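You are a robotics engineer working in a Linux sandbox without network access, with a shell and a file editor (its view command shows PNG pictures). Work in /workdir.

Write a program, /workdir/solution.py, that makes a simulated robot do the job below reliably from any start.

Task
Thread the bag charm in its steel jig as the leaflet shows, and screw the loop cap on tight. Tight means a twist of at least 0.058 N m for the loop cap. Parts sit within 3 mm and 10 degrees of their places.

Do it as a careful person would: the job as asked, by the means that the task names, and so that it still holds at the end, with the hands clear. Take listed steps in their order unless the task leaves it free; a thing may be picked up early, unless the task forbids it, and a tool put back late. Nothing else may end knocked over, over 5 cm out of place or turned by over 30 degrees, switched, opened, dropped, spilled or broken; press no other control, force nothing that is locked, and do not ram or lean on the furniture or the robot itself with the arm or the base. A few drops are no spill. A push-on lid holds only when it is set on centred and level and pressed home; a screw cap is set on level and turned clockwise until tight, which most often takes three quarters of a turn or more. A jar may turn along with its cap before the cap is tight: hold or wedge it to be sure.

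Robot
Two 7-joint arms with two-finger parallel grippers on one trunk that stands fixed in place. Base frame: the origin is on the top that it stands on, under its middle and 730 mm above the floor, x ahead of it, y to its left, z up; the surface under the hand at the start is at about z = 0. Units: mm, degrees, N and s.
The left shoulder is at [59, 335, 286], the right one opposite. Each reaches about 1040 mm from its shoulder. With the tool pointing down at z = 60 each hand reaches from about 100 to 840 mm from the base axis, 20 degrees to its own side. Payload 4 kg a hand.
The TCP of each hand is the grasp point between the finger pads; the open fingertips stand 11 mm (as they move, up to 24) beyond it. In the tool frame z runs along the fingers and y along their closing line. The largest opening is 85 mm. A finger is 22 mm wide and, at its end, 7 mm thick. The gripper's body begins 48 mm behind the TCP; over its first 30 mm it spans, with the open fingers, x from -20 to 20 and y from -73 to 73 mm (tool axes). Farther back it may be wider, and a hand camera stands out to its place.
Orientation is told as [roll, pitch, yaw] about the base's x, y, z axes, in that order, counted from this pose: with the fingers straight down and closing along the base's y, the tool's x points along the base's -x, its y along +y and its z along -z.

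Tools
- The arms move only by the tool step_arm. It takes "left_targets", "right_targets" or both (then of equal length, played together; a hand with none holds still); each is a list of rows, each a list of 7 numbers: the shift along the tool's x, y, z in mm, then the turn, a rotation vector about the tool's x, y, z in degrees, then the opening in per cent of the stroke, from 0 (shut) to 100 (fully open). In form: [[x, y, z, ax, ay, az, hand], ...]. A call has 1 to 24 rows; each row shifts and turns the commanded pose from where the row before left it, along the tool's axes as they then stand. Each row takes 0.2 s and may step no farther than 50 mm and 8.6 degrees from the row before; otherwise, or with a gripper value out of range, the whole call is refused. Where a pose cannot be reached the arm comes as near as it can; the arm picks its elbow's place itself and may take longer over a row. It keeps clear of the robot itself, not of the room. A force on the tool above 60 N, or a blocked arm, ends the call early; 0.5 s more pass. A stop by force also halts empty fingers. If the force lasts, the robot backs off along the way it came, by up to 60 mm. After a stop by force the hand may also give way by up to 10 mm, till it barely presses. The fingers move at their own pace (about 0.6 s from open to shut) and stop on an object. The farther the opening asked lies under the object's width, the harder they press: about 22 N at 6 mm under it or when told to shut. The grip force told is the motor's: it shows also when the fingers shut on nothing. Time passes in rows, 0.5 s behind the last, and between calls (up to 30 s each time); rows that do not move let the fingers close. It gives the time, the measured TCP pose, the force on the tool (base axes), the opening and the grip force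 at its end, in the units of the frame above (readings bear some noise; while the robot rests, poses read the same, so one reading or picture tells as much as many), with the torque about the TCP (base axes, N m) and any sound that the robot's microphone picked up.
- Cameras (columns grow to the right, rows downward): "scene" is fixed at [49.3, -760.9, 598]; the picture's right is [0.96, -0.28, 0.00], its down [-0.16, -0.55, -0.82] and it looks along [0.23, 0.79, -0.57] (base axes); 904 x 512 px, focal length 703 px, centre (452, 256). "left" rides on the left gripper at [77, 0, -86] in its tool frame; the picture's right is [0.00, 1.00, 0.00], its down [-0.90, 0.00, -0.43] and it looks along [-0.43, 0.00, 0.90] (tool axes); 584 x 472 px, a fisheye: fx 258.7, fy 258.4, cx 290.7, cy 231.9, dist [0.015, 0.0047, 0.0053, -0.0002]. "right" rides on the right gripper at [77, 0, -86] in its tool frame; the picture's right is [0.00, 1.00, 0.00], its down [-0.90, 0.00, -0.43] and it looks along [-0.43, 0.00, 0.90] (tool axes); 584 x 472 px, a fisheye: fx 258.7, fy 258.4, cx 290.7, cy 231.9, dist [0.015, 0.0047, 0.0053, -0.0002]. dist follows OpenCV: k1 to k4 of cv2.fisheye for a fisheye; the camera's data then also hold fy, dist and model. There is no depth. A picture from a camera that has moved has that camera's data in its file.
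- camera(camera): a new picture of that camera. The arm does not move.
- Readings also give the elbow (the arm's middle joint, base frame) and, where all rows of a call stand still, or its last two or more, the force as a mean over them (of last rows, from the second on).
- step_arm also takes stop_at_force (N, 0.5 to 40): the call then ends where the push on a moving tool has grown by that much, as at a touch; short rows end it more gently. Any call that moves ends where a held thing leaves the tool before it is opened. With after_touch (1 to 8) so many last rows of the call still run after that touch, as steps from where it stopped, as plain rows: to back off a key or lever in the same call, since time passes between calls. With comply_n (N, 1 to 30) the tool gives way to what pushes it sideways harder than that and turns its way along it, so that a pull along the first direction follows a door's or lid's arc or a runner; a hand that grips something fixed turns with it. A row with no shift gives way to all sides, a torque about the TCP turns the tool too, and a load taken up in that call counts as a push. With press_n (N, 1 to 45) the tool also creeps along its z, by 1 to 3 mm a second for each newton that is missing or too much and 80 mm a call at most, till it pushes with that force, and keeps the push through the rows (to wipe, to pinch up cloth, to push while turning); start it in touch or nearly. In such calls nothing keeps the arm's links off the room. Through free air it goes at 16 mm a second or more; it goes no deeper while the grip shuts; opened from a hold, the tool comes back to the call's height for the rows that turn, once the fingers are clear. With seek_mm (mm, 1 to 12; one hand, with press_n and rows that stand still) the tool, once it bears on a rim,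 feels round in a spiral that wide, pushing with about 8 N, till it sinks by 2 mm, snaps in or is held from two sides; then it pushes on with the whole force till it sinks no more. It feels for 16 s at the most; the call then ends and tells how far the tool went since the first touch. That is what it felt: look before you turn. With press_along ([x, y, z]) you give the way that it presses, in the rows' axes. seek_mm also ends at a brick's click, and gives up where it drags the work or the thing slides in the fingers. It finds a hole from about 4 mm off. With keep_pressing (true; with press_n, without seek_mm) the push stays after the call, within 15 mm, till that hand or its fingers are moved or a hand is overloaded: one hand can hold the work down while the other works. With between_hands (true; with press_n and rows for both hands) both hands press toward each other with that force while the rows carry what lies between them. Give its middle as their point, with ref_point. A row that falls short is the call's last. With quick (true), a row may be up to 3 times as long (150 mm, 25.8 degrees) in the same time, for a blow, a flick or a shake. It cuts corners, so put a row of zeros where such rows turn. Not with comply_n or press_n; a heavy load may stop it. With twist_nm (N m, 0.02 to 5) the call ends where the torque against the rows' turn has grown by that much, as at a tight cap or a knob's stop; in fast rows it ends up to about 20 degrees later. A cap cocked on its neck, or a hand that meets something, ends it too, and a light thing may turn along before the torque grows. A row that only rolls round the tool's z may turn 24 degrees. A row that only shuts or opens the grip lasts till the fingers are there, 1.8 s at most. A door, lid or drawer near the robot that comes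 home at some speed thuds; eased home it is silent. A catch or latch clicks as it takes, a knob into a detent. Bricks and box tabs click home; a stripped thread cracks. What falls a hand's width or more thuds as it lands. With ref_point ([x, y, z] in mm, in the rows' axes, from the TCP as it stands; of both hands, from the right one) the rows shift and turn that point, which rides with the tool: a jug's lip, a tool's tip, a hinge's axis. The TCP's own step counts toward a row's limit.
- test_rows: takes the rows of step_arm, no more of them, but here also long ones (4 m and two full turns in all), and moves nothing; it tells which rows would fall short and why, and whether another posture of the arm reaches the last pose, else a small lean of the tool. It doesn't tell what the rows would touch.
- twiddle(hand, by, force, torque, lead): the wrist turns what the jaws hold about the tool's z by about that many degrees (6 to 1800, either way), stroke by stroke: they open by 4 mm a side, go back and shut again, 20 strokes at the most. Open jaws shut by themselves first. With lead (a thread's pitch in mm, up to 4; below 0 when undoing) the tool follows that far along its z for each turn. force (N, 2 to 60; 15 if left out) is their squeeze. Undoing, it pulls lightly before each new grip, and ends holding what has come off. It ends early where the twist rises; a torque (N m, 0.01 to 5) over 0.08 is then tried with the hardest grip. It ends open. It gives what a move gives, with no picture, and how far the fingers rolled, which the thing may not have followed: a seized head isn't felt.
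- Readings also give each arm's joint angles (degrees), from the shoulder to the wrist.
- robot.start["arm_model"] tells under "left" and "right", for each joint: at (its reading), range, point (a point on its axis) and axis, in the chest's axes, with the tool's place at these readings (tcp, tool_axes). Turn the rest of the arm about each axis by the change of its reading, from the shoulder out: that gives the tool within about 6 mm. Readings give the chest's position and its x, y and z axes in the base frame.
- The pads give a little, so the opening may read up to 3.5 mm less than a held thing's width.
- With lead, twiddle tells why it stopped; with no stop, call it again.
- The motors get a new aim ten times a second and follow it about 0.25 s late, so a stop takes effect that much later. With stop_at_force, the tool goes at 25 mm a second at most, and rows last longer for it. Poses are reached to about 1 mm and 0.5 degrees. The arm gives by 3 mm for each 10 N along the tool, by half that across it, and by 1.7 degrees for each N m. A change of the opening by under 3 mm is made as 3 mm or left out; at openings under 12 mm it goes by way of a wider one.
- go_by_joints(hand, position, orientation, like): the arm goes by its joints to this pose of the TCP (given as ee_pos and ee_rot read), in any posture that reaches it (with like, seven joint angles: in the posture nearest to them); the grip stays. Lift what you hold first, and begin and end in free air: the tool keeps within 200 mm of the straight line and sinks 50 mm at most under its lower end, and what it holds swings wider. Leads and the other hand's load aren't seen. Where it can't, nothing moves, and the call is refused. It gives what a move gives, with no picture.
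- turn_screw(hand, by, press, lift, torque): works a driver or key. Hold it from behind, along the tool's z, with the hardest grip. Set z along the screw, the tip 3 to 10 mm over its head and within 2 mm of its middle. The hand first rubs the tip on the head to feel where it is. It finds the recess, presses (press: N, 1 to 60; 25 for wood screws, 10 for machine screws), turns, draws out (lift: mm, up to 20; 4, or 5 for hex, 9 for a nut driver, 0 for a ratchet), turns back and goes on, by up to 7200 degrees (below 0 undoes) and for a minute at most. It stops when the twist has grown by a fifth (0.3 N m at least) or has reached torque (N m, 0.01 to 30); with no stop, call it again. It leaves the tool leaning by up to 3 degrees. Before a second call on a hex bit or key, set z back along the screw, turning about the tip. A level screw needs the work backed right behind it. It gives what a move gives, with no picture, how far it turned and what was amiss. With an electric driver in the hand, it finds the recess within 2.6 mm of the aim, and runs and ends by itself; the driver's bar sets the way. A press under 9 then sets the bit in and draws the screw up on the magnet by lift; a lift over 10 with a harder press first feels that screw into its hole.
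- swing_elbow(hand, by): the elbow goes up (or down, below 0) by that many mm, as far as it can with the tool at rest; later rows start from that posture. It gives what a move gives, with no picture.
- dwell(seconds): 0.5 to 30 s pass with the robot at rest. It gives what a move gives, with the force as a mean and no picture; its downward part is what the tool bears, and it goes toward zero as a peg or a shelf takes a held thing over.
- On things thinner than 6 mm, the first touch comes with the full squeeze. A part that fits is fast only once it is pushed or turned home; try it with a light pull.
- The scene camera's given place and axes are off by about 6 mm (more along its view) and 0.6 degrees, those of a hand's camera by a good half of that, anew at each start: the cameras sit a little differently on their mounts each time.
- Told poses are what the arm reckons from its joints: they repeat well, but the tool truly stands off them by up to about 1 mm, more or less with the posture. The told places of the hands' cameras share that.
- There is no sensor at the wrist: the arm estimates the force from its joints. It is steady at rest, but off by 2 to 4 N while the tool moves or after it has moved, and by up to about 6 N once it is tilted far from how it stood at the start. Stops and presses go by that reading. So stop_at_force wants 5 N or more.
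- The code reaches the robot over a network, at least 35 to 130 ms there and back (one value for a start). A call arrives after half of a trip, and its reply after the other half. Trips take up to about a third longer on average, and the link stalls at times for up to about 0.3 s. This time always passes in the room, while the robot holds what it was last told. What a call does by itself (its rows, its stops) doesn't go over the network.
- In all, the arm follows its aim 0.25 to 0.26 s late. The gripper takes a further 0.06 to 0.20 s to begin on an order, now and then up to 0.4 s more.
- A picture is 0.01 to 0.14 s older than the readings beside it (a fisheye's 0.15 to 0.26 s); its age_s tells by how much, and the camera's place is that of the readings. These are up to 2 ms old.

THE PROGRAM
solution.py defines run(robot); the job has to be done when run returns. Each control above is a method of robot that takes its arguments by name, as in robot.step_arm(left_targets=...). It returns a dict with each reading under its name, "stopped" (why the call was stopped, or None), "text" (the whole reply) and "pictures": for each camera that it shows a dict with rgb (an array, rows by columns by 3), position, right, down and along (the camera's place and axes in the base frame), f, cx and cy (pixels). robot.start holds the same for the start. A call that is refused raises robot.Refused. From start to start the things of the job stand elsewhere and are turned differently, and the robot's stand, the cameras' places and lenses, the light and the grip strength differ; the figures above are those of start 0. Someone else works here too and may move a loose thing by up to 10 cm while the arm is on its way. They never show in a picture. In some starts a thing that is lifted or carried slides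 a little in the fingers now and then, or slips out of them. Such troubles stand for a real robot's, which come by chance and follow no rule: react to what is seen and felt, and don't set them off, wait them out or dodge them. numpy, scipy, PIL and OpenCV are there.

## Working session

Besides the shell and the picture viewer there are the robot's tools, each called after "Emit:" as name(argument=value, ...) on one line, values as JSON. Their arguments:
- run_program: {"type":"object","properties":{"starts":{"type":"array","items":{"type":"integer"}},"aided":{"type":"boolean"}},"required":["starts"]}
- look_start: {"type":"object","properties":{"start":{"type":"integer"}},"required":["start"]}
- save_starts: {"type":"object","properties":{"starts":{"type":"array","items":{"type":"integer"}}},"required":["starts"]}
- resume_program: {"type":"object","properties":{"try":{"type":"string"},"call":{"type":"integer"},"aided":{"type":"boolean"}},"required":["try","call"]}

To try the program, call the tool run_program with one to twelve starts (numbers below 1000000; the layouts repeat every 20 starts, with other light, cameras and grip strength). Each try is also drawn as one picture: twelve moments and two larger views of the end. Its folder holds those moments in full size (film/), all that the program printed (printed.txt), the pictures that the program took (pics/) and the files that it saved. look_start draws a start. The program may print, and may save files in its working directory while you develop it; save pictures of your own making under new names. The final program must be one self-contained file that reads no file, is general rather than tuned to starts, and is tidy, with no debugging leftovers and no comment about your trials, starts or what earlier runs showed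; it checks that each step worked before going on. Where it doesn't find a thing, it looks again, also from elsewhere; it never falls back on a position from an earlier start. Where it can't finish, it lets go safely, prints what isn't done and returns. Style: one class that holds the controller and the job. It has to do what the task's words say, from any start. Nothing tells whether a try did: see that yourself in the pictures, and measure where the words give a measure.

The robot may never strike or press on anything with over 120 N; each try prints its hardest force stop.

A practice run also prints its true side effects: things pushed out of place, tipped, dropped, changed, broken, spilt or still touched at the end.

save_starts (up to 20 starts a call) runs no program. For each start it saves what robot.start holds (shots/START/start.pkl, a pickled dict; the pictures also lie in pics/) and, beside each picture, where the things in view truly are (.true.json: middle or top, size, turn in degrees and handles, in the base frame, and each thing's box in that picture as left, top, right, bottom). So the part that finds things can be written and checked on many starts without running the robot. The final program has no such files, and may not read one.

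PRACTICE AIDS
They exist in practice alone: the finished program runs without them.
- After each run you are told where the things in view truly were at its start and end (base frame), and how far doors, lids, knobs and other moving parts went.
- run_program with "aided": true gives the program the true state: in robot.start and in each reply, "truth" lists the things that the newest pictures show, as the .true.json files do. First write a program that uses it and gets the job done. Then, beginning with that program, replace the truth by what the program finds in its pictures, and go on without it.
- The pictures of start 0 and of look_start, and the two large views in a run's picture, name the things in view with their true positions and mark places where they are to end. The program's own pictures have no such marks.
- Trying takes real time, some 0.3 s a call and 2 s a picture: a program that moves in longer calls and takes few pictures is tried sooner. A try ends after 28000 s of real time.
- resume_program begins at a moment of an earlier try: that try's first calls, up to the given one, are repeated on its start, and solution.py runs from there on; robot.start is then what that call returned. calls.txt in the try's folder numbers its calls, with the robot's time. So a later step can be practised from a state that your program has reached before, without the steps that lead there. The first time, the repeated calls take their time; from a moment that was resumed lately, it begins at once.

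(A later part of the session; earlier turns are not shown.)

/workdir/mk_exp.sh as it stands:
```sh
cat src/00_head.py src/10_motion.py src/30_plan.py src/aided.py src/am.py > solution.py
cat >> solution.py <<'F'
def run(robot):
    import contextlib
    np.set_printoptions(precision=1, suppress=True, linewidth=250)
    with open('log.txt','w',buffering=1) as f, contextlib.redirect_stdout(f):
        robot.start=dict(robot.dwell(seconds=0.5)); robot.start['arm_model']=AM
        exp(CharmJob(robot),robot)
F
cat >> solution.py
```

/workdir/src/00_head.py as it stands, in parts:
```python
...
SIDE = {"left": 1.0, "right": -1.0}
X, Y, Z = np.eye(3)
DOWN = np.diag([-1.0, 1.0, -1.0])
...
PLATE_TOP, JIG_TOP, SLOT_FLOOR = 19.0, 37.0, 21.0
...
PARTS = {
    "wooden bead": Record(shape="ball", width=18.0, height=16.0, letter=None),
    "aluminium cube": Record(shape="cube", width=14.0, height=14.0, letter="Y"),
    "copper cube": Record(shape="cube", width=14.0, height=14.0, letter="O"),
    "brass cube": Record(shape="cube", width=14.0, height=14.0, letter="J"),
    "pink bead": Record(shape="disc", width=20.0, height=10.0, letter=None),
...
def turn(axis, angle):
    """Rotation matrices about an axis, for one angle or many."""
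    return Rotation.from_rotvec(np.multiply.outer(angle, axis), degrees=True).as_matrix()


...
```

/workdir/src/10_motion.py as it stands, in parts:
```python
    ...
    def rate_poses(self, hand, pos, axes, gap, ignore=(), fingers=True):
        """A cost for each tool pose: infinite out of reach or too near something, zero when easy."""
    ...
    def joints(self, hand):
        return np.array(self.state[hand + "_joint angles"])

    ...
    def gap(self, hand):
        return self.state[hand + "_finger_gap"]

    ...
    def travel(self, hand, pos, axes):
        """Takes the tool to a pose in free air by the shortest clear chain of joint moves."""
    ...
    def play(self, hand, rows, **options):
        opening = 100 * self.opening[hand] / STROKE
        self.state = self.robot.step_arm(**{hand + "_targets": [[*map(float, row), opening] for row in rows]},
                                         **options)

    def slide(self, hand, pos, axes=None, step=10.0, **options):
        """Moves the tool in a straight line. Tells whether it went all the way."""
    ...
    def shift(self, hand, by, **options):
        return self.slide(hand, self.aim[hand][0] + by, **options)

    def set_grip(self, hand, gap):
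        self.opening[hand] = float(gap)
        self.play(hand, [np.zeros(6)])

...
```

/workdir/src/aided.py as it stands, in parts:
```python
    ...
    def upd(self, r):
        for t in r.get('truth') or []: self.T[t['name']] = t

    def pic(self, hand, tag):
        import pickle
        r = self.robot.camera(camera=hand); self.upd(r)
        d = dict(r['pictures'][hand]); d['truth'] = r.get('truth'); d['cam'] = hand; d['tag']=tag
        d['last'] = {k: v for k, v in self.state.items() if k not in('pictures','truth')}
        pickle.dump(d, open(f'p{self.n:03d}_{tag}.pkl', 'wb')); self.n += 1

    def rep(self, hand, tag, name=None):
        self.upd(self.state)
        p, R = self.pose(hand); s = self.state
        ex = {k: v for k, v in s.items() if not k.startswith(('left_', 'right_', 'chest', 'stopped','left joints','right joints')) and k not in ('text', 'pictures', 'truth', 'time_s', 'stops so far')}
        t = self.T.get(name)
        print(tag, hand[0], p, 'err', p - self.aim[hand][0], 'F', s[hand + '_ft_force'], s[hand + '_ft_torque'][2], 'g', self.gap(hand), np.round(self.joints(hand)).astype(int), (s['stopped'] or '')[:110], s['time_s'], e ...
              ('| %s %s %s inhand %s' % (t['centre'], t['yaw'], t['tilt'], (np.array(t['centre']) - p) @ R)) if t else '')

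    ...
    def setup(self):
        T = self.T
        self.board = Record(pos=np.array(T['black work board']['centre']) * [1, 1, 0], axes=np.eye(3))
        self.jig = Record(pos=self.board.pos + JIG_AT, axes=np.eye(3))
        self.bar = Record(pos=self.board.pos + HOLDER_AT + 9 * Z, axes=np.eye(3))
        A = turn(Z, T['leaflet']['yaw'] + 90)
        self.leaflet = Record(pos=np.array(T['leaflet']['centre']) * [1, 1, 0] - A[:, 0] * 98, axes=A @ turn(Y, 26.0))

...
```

```bash
cd /workdir; cat $(ls -d runs/* | tail -1)/log.txt | sed 's/  */ /g' | cut -c1-420
```

```text
hover l [238.1 -9.7 215.1] err [ 0.1 -0.7 0.1] F [1.4, 0.7, -0.3] -0.14 g 30.4 [ 61 16 -2 106 1 58 -3] 609.9 | [236.0, -9.0, 156.0] -35.0 0 inhand [-1.8 1.6 59.1]
at l [238.5 -9.4 171.2] err [ 0.5 -0.4 0.2] F [1.6, -0.4, -0.6] -0.13 g 30.4 [ 61 20 -2 110 1 50 -3] 611.6 | [236.0, -9.0, 156.0] -35.0 0 inhand [-1.6 2. 15.2]
tw l [238.4 -7.8 170.5] err [ 0.4 1.2 -0.5] F [-0.7, 0.4, -0.2] -0.05 g 22.4 [ 32 25 -40 110 20 52 98] 619.8 {'fingers rolled': 120.0, 'strokes': 2} | [240.0, -9.0, 155.0] -154.0 2 inhand [-1.6 -1.2 15.5]
{'name': 'loop cap', 'centre': [240.0, -9.0, 155.0], 'size': [16.0, 14.0, 26.0], 'yaw': -154.0, 'tilt': 2, 'foot_top_z': [142.0, 169.0]} -91.0 -90.0 [-5.0, -1.0, -1.0, -91.0, -150.0, -156.0, -154.0]
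tw l [238.1 -6.6 170.2] err [ 0.1 2.4 -0.8] F [2.1, 0.0, -0.5] -0.03 g 22.0 [ 23 30 -55 109 30 56 88] 635.8 {'fingers rolled': 120.0, 'strokes': 3} | [237.0, -9.0, 155.0] 86.0 0 inhand [ 1.1 -2.4 15.2]
{'name': 'loop cap', 'centre': [237.0, -9.0, 155.0], 'size': [16.0, 14.0, 26.0], 'yaw': 86.0, 'tilt': 0, 'foot_top_z': [142.0, 168.0]} -91.0 -90.0 [-6.0, -2.0, -2.0, -92.0, -151.0, -156.0, 86.0]
tw l [237.5 -7.8 170.5] err [-0.5 1.2 -0.5] F [1.0, 0.4, 0.2] 0.01 g 22.4 [ 24 30 -55 109 30 56 88] 652.1 {'fingers rolled': 120.0, 'strokes': 3} | [238.0, -9.0, 155.0] -34.0 1 inhand [-0.4 -1.2 15.5]
{'name': 'loop cap', 'centre': [238.0, -9.0, 155.0], 'size': [16.0, 14.0, 26.0], 'yaw': -34.0, 'tilt': 1, 'foot_top_z': [142.0, 168.0]} -91.0 -90.0 [-5.0, -2.0, -2.0, -91.0, -151.0, -156.0, -34.0]
tw l [237.5 -7.8 169.8] err [-0.5 1.2 -1.2] F [1.1, 0.9, -1.8] -0.19 g 22.0 [ 24 30 -55 109 30 56 88] 668.1 {'fingers rolled': 120.0, 'strokes': 3} | [238.0, -9.0, 155.0] -154.0 1 inhand [-0.4 -1.2 14.8]
{'name': 'loop cap', 'centre': [238.0, -9.0, 155.0], 'size': [16.0, 14.0, 26.0], 'yaw': -154.0, 'tilt': 1, 'foot_top_z': [142.0, 168.0]} -91.0 -90.0 [-5.0, -2.0, -2.0, -92.0, -151.0, -156.0, -154.0]
tw l [237.1 -7.5 169.5] err [-0.9 1.5 -1.5] F [1.0, -1.7, 0.0] -0.04 g 22.0 [ 24 30 -54 109 30 56 87] 683.9 {'fingers rolled': 120.0, 'strokes': 3} | [236.0, -9.0, 155.0] 86.0 0 inhand [ 1.2 -1.6 14.5]
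{'name': 'loop cap', 'centre': [236.0, -9.0, 155.0], 'size': [16.0, 14.0, 26.0], 'yaw': 86.0, 'tilt': 0, 'foot_top_z': [141.0, 168.0]} -92.0 -90.0 [-6.0, -2.0, -2.0, -92.0, -152.0, -157.0, 86.0]
tw l [236.7 -8. 169. ] err [-1.3 1. -2. ] F [1.5, -1.7, -0.3] -0.01 g 22.4 [ 24 30 -55 110 30 56 88] 700.0 {'fingers rolled': 120.0, 'strokes': 3} | [236.0, -8.0, 154.0] -34.0 0 inhand [ 0.9 0. 15. ]
{'name': 'loop cap', 'centre': [236.0, -8.0, 154.0], 'size': [16.0, 14.0, 26.0], 'yaw': -34.0, 'tilt': 0, 'foot_top_z': [141.0, 168.0]} -92.0 -90.0 [-6.0, -2.0, -2.0, -92.0, -152.0, -157.0, -34.0]
tw l [236.4 -8. 168.5] err [-1.6 1. -2.5] F [0.2, 1.6, 0.0] -0.25 g 22.4 [ 24 30 -55 110 30 55 88] 716.2 {'fingers rolled': 120.0, 'strokes': 3} | [236.0, -8.0, 154.0] -154.0 0 inhand [ 0.6 0.2 14.5]
{'name': 'loop cap', 'centre': [236.0, -8.0, 154.0], 'size': [16.0, 14.0, 26.0], 'yaw': -154.0, 'tilt': 0, 'foot_top_z': [141.0, 167.0]} -92.0 -90.0 [-6.0, -2.0, -2.0, -92.0, -152.0, -157.0, -154.0]
tw l [236.3 -8.1 168.6] err [-1.7 0.9 -2.4] F [-0.7, -0.4, -1.4] -0.12 g 22.0 [ 24 29 -55 110 30 54 88] 732.4 {'fingers rolled': 120.0, 'strokes': 3} | [236.0, -8.0, 154.0] 86.0 0 inhand [ 0.5 0.3 14.6]
{'name': 'loop cap', 'centre': [236.0, -8.0, 154.0], 'size': [16.0, 14.0, 26.0], 'yaw': 86.0, 'tilt': 0, 'foot_top_z': [141.0, 167.0]} -92.0 -90.0 [-6.0, -2.0, -2.0, -92.0, -152.0, -156.0, 86.0]
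tw l [235.6 -7.1 168. ] err [-2.4 1.9 -3. ] F [-0.2, -0.5, 0.1] -0.21 g 22.4 [ 24 29 -55 111 30 54 87] 748.6 {'fingers rolled': 120.0, 'strokes': 3} | [236.0, -8.0, 154.0] -33.0 0 inhand [-0.2 -0.7 14. ]
{'name': 'loop cap', 'centre': [236.0, -8.0, 154.0], 'size': [16.0, 14.0, 26.0], 'yaw': -33.0, 'tilt': 0, 'foot_top_z': [140.0, 167.0]} -92.0 -90.0 [-6.0, -2.0, -2.0, -92.0, -151.0, -156.0, -33.0]
tw l [235.8 -7.1 168.5] err [-2.2 1.9 -2.5] F [1.0, 0.5, 0.0] -0.12 g 22.4 [ 24 29 -55 111 30 54 87] 764.9 {'fingers rolled': 120.0, 'strokes': 3} | [236.0, -9.0, 153.0] -153.0 0 inhand [ 0.1 -1.6 15.5]
{'name': 'loop cap', 'centre': [236.0, -9.0, 153.0], 'size': [16.0, 14.0, 26.0], 'yaw': -153.0, 'tilt': 0, 'foot_top_z': [140.0, 167.0]} -92.0 -90.0 [-6.0, -2.0, -2.0, -92.0, -151.0, -156.0, -153.0]
tw l [235.8 -6.5 168.5] err [-2.2 2.5 -2.5] F [-0.4, -0.1, -0.5] -0.1 g 22.0 [ 24 29 -55 111 30 53 87] 781.0 {'fingers rolled': 120.0, 'strokes': 3} | [236.0, -9.0, 153.0] 87.0 0 inhand [ 0.1 -2.1 15.6]
{'name': 'loop cap', 'centre': [236.0, -9.0, 153.0], 'size': [16.0, 14.0, 26.0], 'yaw': 87.0, 'tilt': 0, 'foot_top_z': [140.0, 166.0]} -92.0 -90.0 [-6.0, -2.0, -2.0, -92.0, -151.0, -156.0, 87.0]
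tw l [236.1 -5.8 168.1] err [-1.9 3.2 -2.9] F [-0.3, 1.4, -0.7] -0.21 g 22.4 [ 24 29 -55 112 30 53 87] 796.8 {'fingers rolled': 120.0, 'strokes': 3} | [236.0, -8.0, 153.0] -32.0 0 inhand [ 0.5 -1.9 15.1]
{'name': 'loop cap', 'centre': [236.0, -8.0, 153.0], 'size': [16.0, 14.0, 26.0], 'yaw': -32.0, 'tilt': 0, 'foot_top_z': [140.0, 166.0]} -92.0 -90.0 [-6.0, -2.0, -2.0, -92.0, -151.0, -156.0, -32.0]
```

```bash
cd /workdir; tail -2 runs/008_start1/calls.txt; sh mk_exp.sh <<'E'
def exp(j,robot):
    h='left'; n='loop cap'
    j.set_grip(h,30)
    j.shift(h,40*Z)
    A=turn(Z,240.)@DOWN
    j.travel(h,np.array([236,-8.5,215.]),A); j.pic(h,'cap')
    j.slide(h,np.array([236,-8.5,168.]))
    j.set_grip(h,0)
    j.state=robot.dwell(seconds=1); print('zero',j.state[h+'_ft_torque'],j.state[h+'_grasp_force'],j.gap(h))
    for k in range(30):
        j.slide(h,j.aim[h][0],j.aim[h][1]@turn(Z,8.)); s=j.state; j.upd(s)
        r=robot.dwell(seconds=1)
        print(k*8+8,s[h+'_ee_pos'],s[h+'_ee_rot'][2],s[h+'_ft_torque'][2],r[h+'_ft_torque'][2],r[h+'_ft_force'],j.gap(h),j.T[n]['yaw'],j.T[n]['foot_top_z'],j.T['charm bar']['yaw'],j.T['beading jig']['yaw'],j.T['brass cube']['yaw'],np.round(j.joints(h))[[0,2,6]],s.get('heard'),s['stopped'])
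E
```

```text
295 796.8 s twiddle
296 797.0 s camera
```

Emit:
resume_program(try="008_start1", call=295, aided=true)

```text
start 1: the program ran to its end; ended at 898 s after 68 calls; force stops 0; side effects: charm jig was pushed out of place; charm loop is still touched; picture: runs/009_start1/film.png
truly, at the start (base frame, mm): charm bar middle [328.0, 116.0, 72.0], turned -90.0 degrees; wooden bead middle [92.0, 93.0, 8.0], turned -48.0 degrees; aluminium cube middle [186.0, 226.0, 7.0], turned 134.0 degrees; copper cube middle [266.0, 168.0, 16.0], turned -124.0 degrees; brass cube middle [92.0, -27.0, 7.0], turned 78.0 degrees; pink bead middle [56.0, -226.0, 5.0], turned 33.0 degrees; teal bead middle [45.0, 117.0, 8.0], turned -112.0 degrees; loop cap middle [292.0, 69.0, 16.0], turned -68.0 degrees; leaflet middle [499.0, -6.0, 133.0], turned -90.0 degrees; beading jig middle [236.0, -9.0, 23.0], turned -90.0 degrees; black work board middle [256.0, -9.0, 12.0], turned -90.0 degrees; purple bead middle [194.0, -104.0, 17.0], turned -90.0 degrees; white bead middle [256.0, -164.0, 14.0], turned -90.0 degrees
truly, at the end (base frame, mm): wooden bead middle [235.0, -9.0, 65.0], turned -38.0 degrees; aluminium cube middle [236.0, -9.0, 80.0], turned -34.0 degrees; copper cube middle [236.0, -9.0, 94.0], turned -34.0 degrees; brass cube middle [236.0, -9.0, 108.0], turned -124.0 degrees; pink bead middle [236.0, -9.0, 120.0], turned 176.0 degrees; teal bead middle [236.0, -9.0, 132.0], turned 171.0 degrees; loop cap middle [235.0, -9.0, 153.0], turned -134.0 degrees; beading jig middle [236.0, -9.0, 23.0], turned -122.0 degrees; black work board middle [256.0, -9.0, 12.0], turned -90.0 degrees; purple bead middle [194.0, -104.0, 17.0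], turned -90.0 degrees; white bead middle [256.0, -164.0, 14.0], turned -90.0 degrees; leaflet middle [499.0, -6.0, 133.0], turned -90.0 degrees
```

```bash
cd /workdir; cat $(ls -d runs/* | tail -1)/log.txt | sed 's/  */ /g' | cut -c1-200
```

```text
zero [0.23, 0.07, 0.04] 40.0 14.3
8 [236.0, -8.4, 167.6] -128.1 0.02 -0.01 [-0.5, 0.1, 1.5] 14.3 -40.0 [140.0, 166.0] -92.0 -90.0 -92.0 [ 60. -3. -115.] None None
16 [236.0, -8.3, 167.6] -135.9 0.01 -0.06 [-0.7, 0.2, -0.6] 14.3 -48.0 [140.0, 166.0] -92.0 -90.0 -92.0 [ 59. -5. -108.] None None
24 [236.0, -8.3, 167.6] -143.7 0.1 0.08 [-0.4, -0.4, 0.5] 14.3 -55.0 [140.0, 166.0] -92.0 -90.0 -92.0 [ 57. -6. -101.] None None
32 [235.8, -8.2, 168.5] -151.9 0.0 -0.06 [0.5, -1.1, 1.3] 14.3 -63.0 [140.0, 167.0] -95.0 -93.0 -95.0 [ 56. -8. -94.] None None
40 [236.1, -8.7, 168.4] -159.6 0.0 -0.03 [-0.6, 0.3, -1.2] 14.3 -71.0 [141.0, 167.0] -96.0 -94.0 -96.0 [ 55. -10. -87.] None None
48 [236.3, -8.6, 168.3] -167.6 0.0 -0.07 [-0.9, -2.1, -1.1] 14.3 -78.0 [141.0, 167.0] -96.0 -94.0 -97.0 [ 53. -12. -80.] None None
56 [236.4, -8.5, 168.2] -175.5 -0.06 -0.02 [-0.3, 0.5, -0.7] 14.3 -84.0 [140.0, 167.0] -96.0 -94.0 -97.0 [ 52. -14. -73.] None None
64 [236.4, -8.5, 168.1] 176.2 0.06 -0.02 [-0.9, 1.4, -1.0] 14.3 -89.0 [140.0, 167.0] -96.0 -94.0 -97.0 [ 50. -16. -66.] None None
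72 [235.7, -8.6, 167.9] 168.5 0.13 0.04 [-0.3, 2.3, -0.9] 14.3 -91.0 [140.0, 167.0] -97.0 -95.0 -97.0 [ 49. -17. -59.] None None
80 [236.0, -8.4, 167.9] 160.2 0.13 0.03 [-0.9, 0.6, -0.3] 14.3 -94.0 [140.0, 166.0] -97.0 -95.0 -97.0 [ 48. -19. -52.] None None
88 [236.4, -8.5, 167.7] 152.3 0.29 0.17 [-1.3, 0.6, 2.1] 14.3 -95.0 [140.0, 166.0] -97.0 -95.0 -98.0 [ 46. -21. -44.] None None
96 [236.3, -8.5, 167.6] 144.3 0.09 0.03 [0.8, -0.4, 0.7] 14.3 -96.0 [140.0, 166.0] -97.0 -95.0 -98.0 [ 45. -23. -38.] None None
104 [236.3, -8.4, 167.7] 136.4 -0.08 -0.12 [0.6, -0.7, 0.1] 14.3 -98.0 [140.0, 166.0] -99.0 -97.0 -99.0 [ 43. -25. -31.] None None
112 [236.0, -8.2, 167.6] 128.2 0.16 0.09 [-0.5, -0.3, 0.3] 14.3 -98.0 [140.0, 166.0] -99.0 -97.0 -100.0 [ 42. -27. -24.] None None
120 [236.0, -8.1, 167.8] 120.3 0.0 -0.07 [-0.6, 0.5, 1.0] 14.3 -102.0 [140.0, 166.0] -101.0 -99.0 -102.0 [ 40. -29. -17.] None None
128 [235.8, -8.1, 167.7] 112.4 0.08 -0.01 [0.8, 0.2, -0.6] 14.3 -103.0 [140.0, 166.0] -102.0 -100.0 -103.0 [ 39. -31. -10.] None None
136 [235.5, -8.3, 167.8] 104.5 0.05 -0.04 [0.8, 0.3, -0.9] 14.3 -107.0 [140.0, 166.0] -105.0 -103.0 -105.0 [ 38. -33. -3.] None None
144 [235.7, -8.3, 167.7] 96.2 -0.15 -0.24 [0.3, -0.1, -2.5] 14.3 -109.0 [140.0, 166.0] -106.0 -104.0 -107.0 [ 36. -35. 4.] None None
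152 [235.8, -8.2, 167.9] 88.4 0.18 0.05 [-0.9, -0.4, -1.8] 14.3 -113.0 [140.0, 166.0] -109.0 -107.0 -110.0 [ 35. -37. 10.] None None
160 [236.1, -7.9, 167.9] 80.1 0.19 0.16 [0.0, -1.3, -3.3] 14.0 -113.0 [140.0, 166.0] -109.0 -107.0 -110.0 [ 33. -39. 18.] None None
168 [236.2, -7.9, 167.8] 72.4 0.04 -0.03 [0.4, 0.9, -0.3] 14.3 -114.0 [140.0, 166.0] -109.0 -107.0 -110.0 [ 32. -41. 24.] None None
176 [235.8, -8.2, 168.0] 64.2 -0.02 -0.1 [0.5, 0.6, -0.6] 14.3 -116.0 [140.0, 166.0] -111.0 -109.0 -112.0 [ 31. -43. 31.] None None
184 [235.9, -8.1, 167.9] 56.5 0.03 -0.03 [0.4, -0.4, -1.0] 14.3 -118.0 [140.0, 166.0] -113.0 -110.0 -113.0 [ 30. -45. 37.] None None
192 [236.0, -8.1, 168.1] 48.2 0.06 -0.01 [-0.2, -2.9, -1.0] 14.3 -122.0 [140.0, 166.0] -116.0 -113.0 -116.0 [ 28. -48. 44.] None None
200 [236.0, -8.4, 168.1] 40.3 0.05 -0.04 [-0.3, -1.7, -0.9] 14.0 -126.0 [140.0, 166.0] -119.0 -117.0 -120.0 [ 27. -50. 50.] None None
208 [236.2, -8.3, 168.0] 32.4 0.07 -0.01 [-2.2, -1.2, 0.3] 14.3 -128.0 [140.0, 166.0] -120.0 -118.0 -121.0 [ 26. -52. 57.] None None
216 [236.4, -8.2, 167.8] 24.0 0.03 -0.04 [-1.5, 0.2, 0.3] 14.3 -129.0 [140.0, 166.0] -120.0 -118.0 -121.0 [ 24. -54. 64.] None None
224 [236.4, -8.2, 168.1] 16.4 0.01 -0.01 [0.2, -0.4, 0.7] 14.3 -132.0 [140.0, 166.0] -124.0 -121.0 -124.0 [ 23. -56. 70.] None None
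232 [236.3, -8.1, 168.0] 8.5 0.05 0.07 [0.6, -1.5, 0.5] 14.3 -133.0 [140.0, 166.0] -124.0 -122.0 -124.0 [ 22. -58. 76.] None None
240 [236.1, -8.3, 167.9] 0.2 0.06 -0.03 [-0.3, -0.2, 0.2] 14.3 -134.0 [140.0, 166.0] -124.0 -122.0 -125.0 [ 21. -60. 83.] None None
```

```bash
cd /workdir; cat > src/hold.py <<'E'
def hold(j,robot,o):
    j.pic('scene','s'); j.setup(); j.bar=Record(pos=j.jig.pos+SLOT_FLOOR*Z,axes=np.eye(3)); j.threaded=list(PARTS)
    best=[]
    spot=j.jig.pos+(12,30*SIDE[o],PLATE_TOP)
    for az in range(20,120,10):
        for tilt in (40,50,60):
            for roll in (0,90,180,270):
                A=turn(Z,az*SIDE[o])@turn(Y,float(tilt))@turn(Z,float(roll))@DOWN
                p=spot+10*Z-24*A[:,2]
                best.append((j.rate_poses(o,[p+10*Z],[A],0,fingers=False)[0],az,tilt,roll,p,A))
    c,az,tilt,roll,p,A=min(best,key=lambda b:b[0]); print('hold',c,az,tilt,roll)
    j.set_grip(o,3); j.travel(o,p+10*Z,A)
    j.shift(o,-20*Z,step=2,stop_at_force=8); j.rep(o,'touch')
    j.play(o,[np.zeros(6)]*5,press_n=15,press_along=(-Z@A).tolist(),keep_pressing=True); j.rep(o,'press')
def show(j,h):
    j.upd(j.state); T=j.T; j.rep(h,'tw'); print('    cap',T['loop cap']['yaw'],T['loop cap']['foot_top_z'],'bar',T['charm bar']['yaw'],'jig',T['beading jig']['yaw'],'cube',T['brass cube']['yaw'],j.state[h+'_grasp_force'])
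E
(cat src/hold.py; cat <<'E'
def exp(j,robot):
    h='left'; n='loop cap'
    j.set_grip(h,30)
    j.shift(h,40*Z)
    A=turn(Z,200.)@DOWN
    j.travel(h,np.array([236,-8.5,215.]),A); j.pic(h,'cap')
    j.slide(h,np.array([236,-8.5,168.]))
    hold(j,robot,'right'); j.pic('right','hold')
    for tq,f in ((0.07,15),(0.07,15),(0.1,15),(0.1,15),(0.15,30),(0.2,30),(0.3,60),(0.5,60)):
        j.state=robot.twiddle(hand=h,by=150,force=f,lead=0.7,torque=tq); print(tq,f); j.pic('right','hold'); show(j,h)
E
) | sh mk_exp.sh
```

```text
(no output)
```

Emit:
resume_program(try="008_start1", call=295, aided=true)

```text
start 1: the program crashed; ended at 823 s after 15 calls; force stops 0; side effects: none; picture: runs/010_start1/film.png
truly, at the start (base frame, mm): charm bar middle [328.0, 116.0, 72.0], turned -90.0 degrees; wooden bead middle [92.0, 93.0, 8.0], turned -48.0 degrees; aluminium cube middle [186.0, 226.0, 7.0], turned 134.0 degrees; copper cube middle [266.0, 168.0, 16.0], turned -124.0 degrees; brass cube middle [92.0, -27.0, 7.0], turned 78.0 degrees; pink bead middle [56.0, -226.0, 5.0], turned 33.0 degrees; teal bead middle [45.0, 117.0, 8.0], turned -112.0 degrees; loop cap middle [292.0, 69.0, 16.0], turned -68.0 degrees; leaflet middle [499.0, -6.0, 133.0], turned -90.0 degrees; beading jig middle [236.0, -9.0, 23.0], turned -90.0 degrees; black work board middle [256.0, -9.0, 12.0], turned -90.0 degrees; purple bead middle [194.0, -104.0, 17.0], turned -90.0 degrees; white bead middle [256.0, -164.0, 14.0], turned -90.0 degrees
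truly, at the end (base frame, mm): charm bar middle [236.0, -8.0, 84.0], turned -92.0 degrees; wooden bead middle [236.0, -9.0, 65.0], turned -6.0 degrees; aluminium cube middle [237.0, -8.0, 80.0], turned -2.0 degrees; copper cube middle [237.0, -8.0, 94.0], turned -2.0 degrees; brass cube middle [237.0, -8.0, 108.0], turned -92.0 degrees; pink bead middle [237.0, -8.0, 120.0], turned -151.0 degrees; teal bead middle [237.0, -8.0, 132.0], turned -156.0 degrees; loop cap middle [236.0, -8.0, 153.0], turned -32.0 degrees; black work board middle [256.0, -9.0, 12.0], turned -90.0 degrees; beading jig middle [236.0, -9.0, 23.0], turned -90.0 degrees; white bead middle [256.0, -164.0, 14.0], turned -90.0 degrees; purple bead middle [194.0, -104.0, 17.0], turned -90.0 degrees; leaflet middle [499.0, -6.0, 133.0], turned -90.0 degrees; blue cloth middle [351.0, -469.0, 16.0], its own corners [[398.0, -569.0, 5.0], [346.0, -472.0, 1.0], [260.0, -358.0, 1.0], [418.0, -488.0, 1.0]], 26% lying open
Traceback (most recent call last):
  File "solution.py", line 587, in run
    exp(CharmJob(robot),robot)
    ~~~^^^^^^^^^^^^^^^^^^^^^^^
  File "solution.py", line 611, in exp
    hold(j,robot,'right'); j.pic('right','hold')
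    ~~~~^^^^^^^^^^^^^^^^^
  File "solution.py", line 599, in hold
    j.set_grip(o,3); j.travel(o,p+10*Z,A)
                     ~~~~~~~~^^^^^^^^^^^^
  File "solution.py", line 286, in travel
    self.hop(hand, *stops[stop], joints[stop])
    ~~~~~~~~^^^^^^^^^^^^^^^^^^^^^^^^^^^^^^^^^^
  File "solution.py", line 242, in hop
    self.hop(hand, pos, axes, joints, splits - 1)
    ~~~~~~~~^^^^^^^^^^^^^^^^^^^^^^^^^^^^^^^^^^^^^
  File "solution.py", line 242, in hop
    self.hop(hand, pos, axes, joints, splits - 1)
    ~~~~~~~~^^^^^^^^^^^^^^^^^^^^^^^^^^^^^^^^^^^^^
  File "solution.py", line 242, in hop
    self.hop(hand, pos, axes, joints, splits - 1)
    ~~~~~~~~^^^^^^^^^^^^^^^^^^^^^^^^^^^^^^^^^^^^^
  File "solution.py", line 238, in hop
    raise Failed(f"the {hand} arm cannot get there ({refusal})") from None
<run_path>.Failed: the right arm cannot get there (it found no way there; nothing moved)
```

```bash
cd /workdir; cat $(ls -d runs/* | tail -1)/log.txt | sed 's/  */ /g' | cut -c1-400
```

```text
hold inf 20 40 0
```

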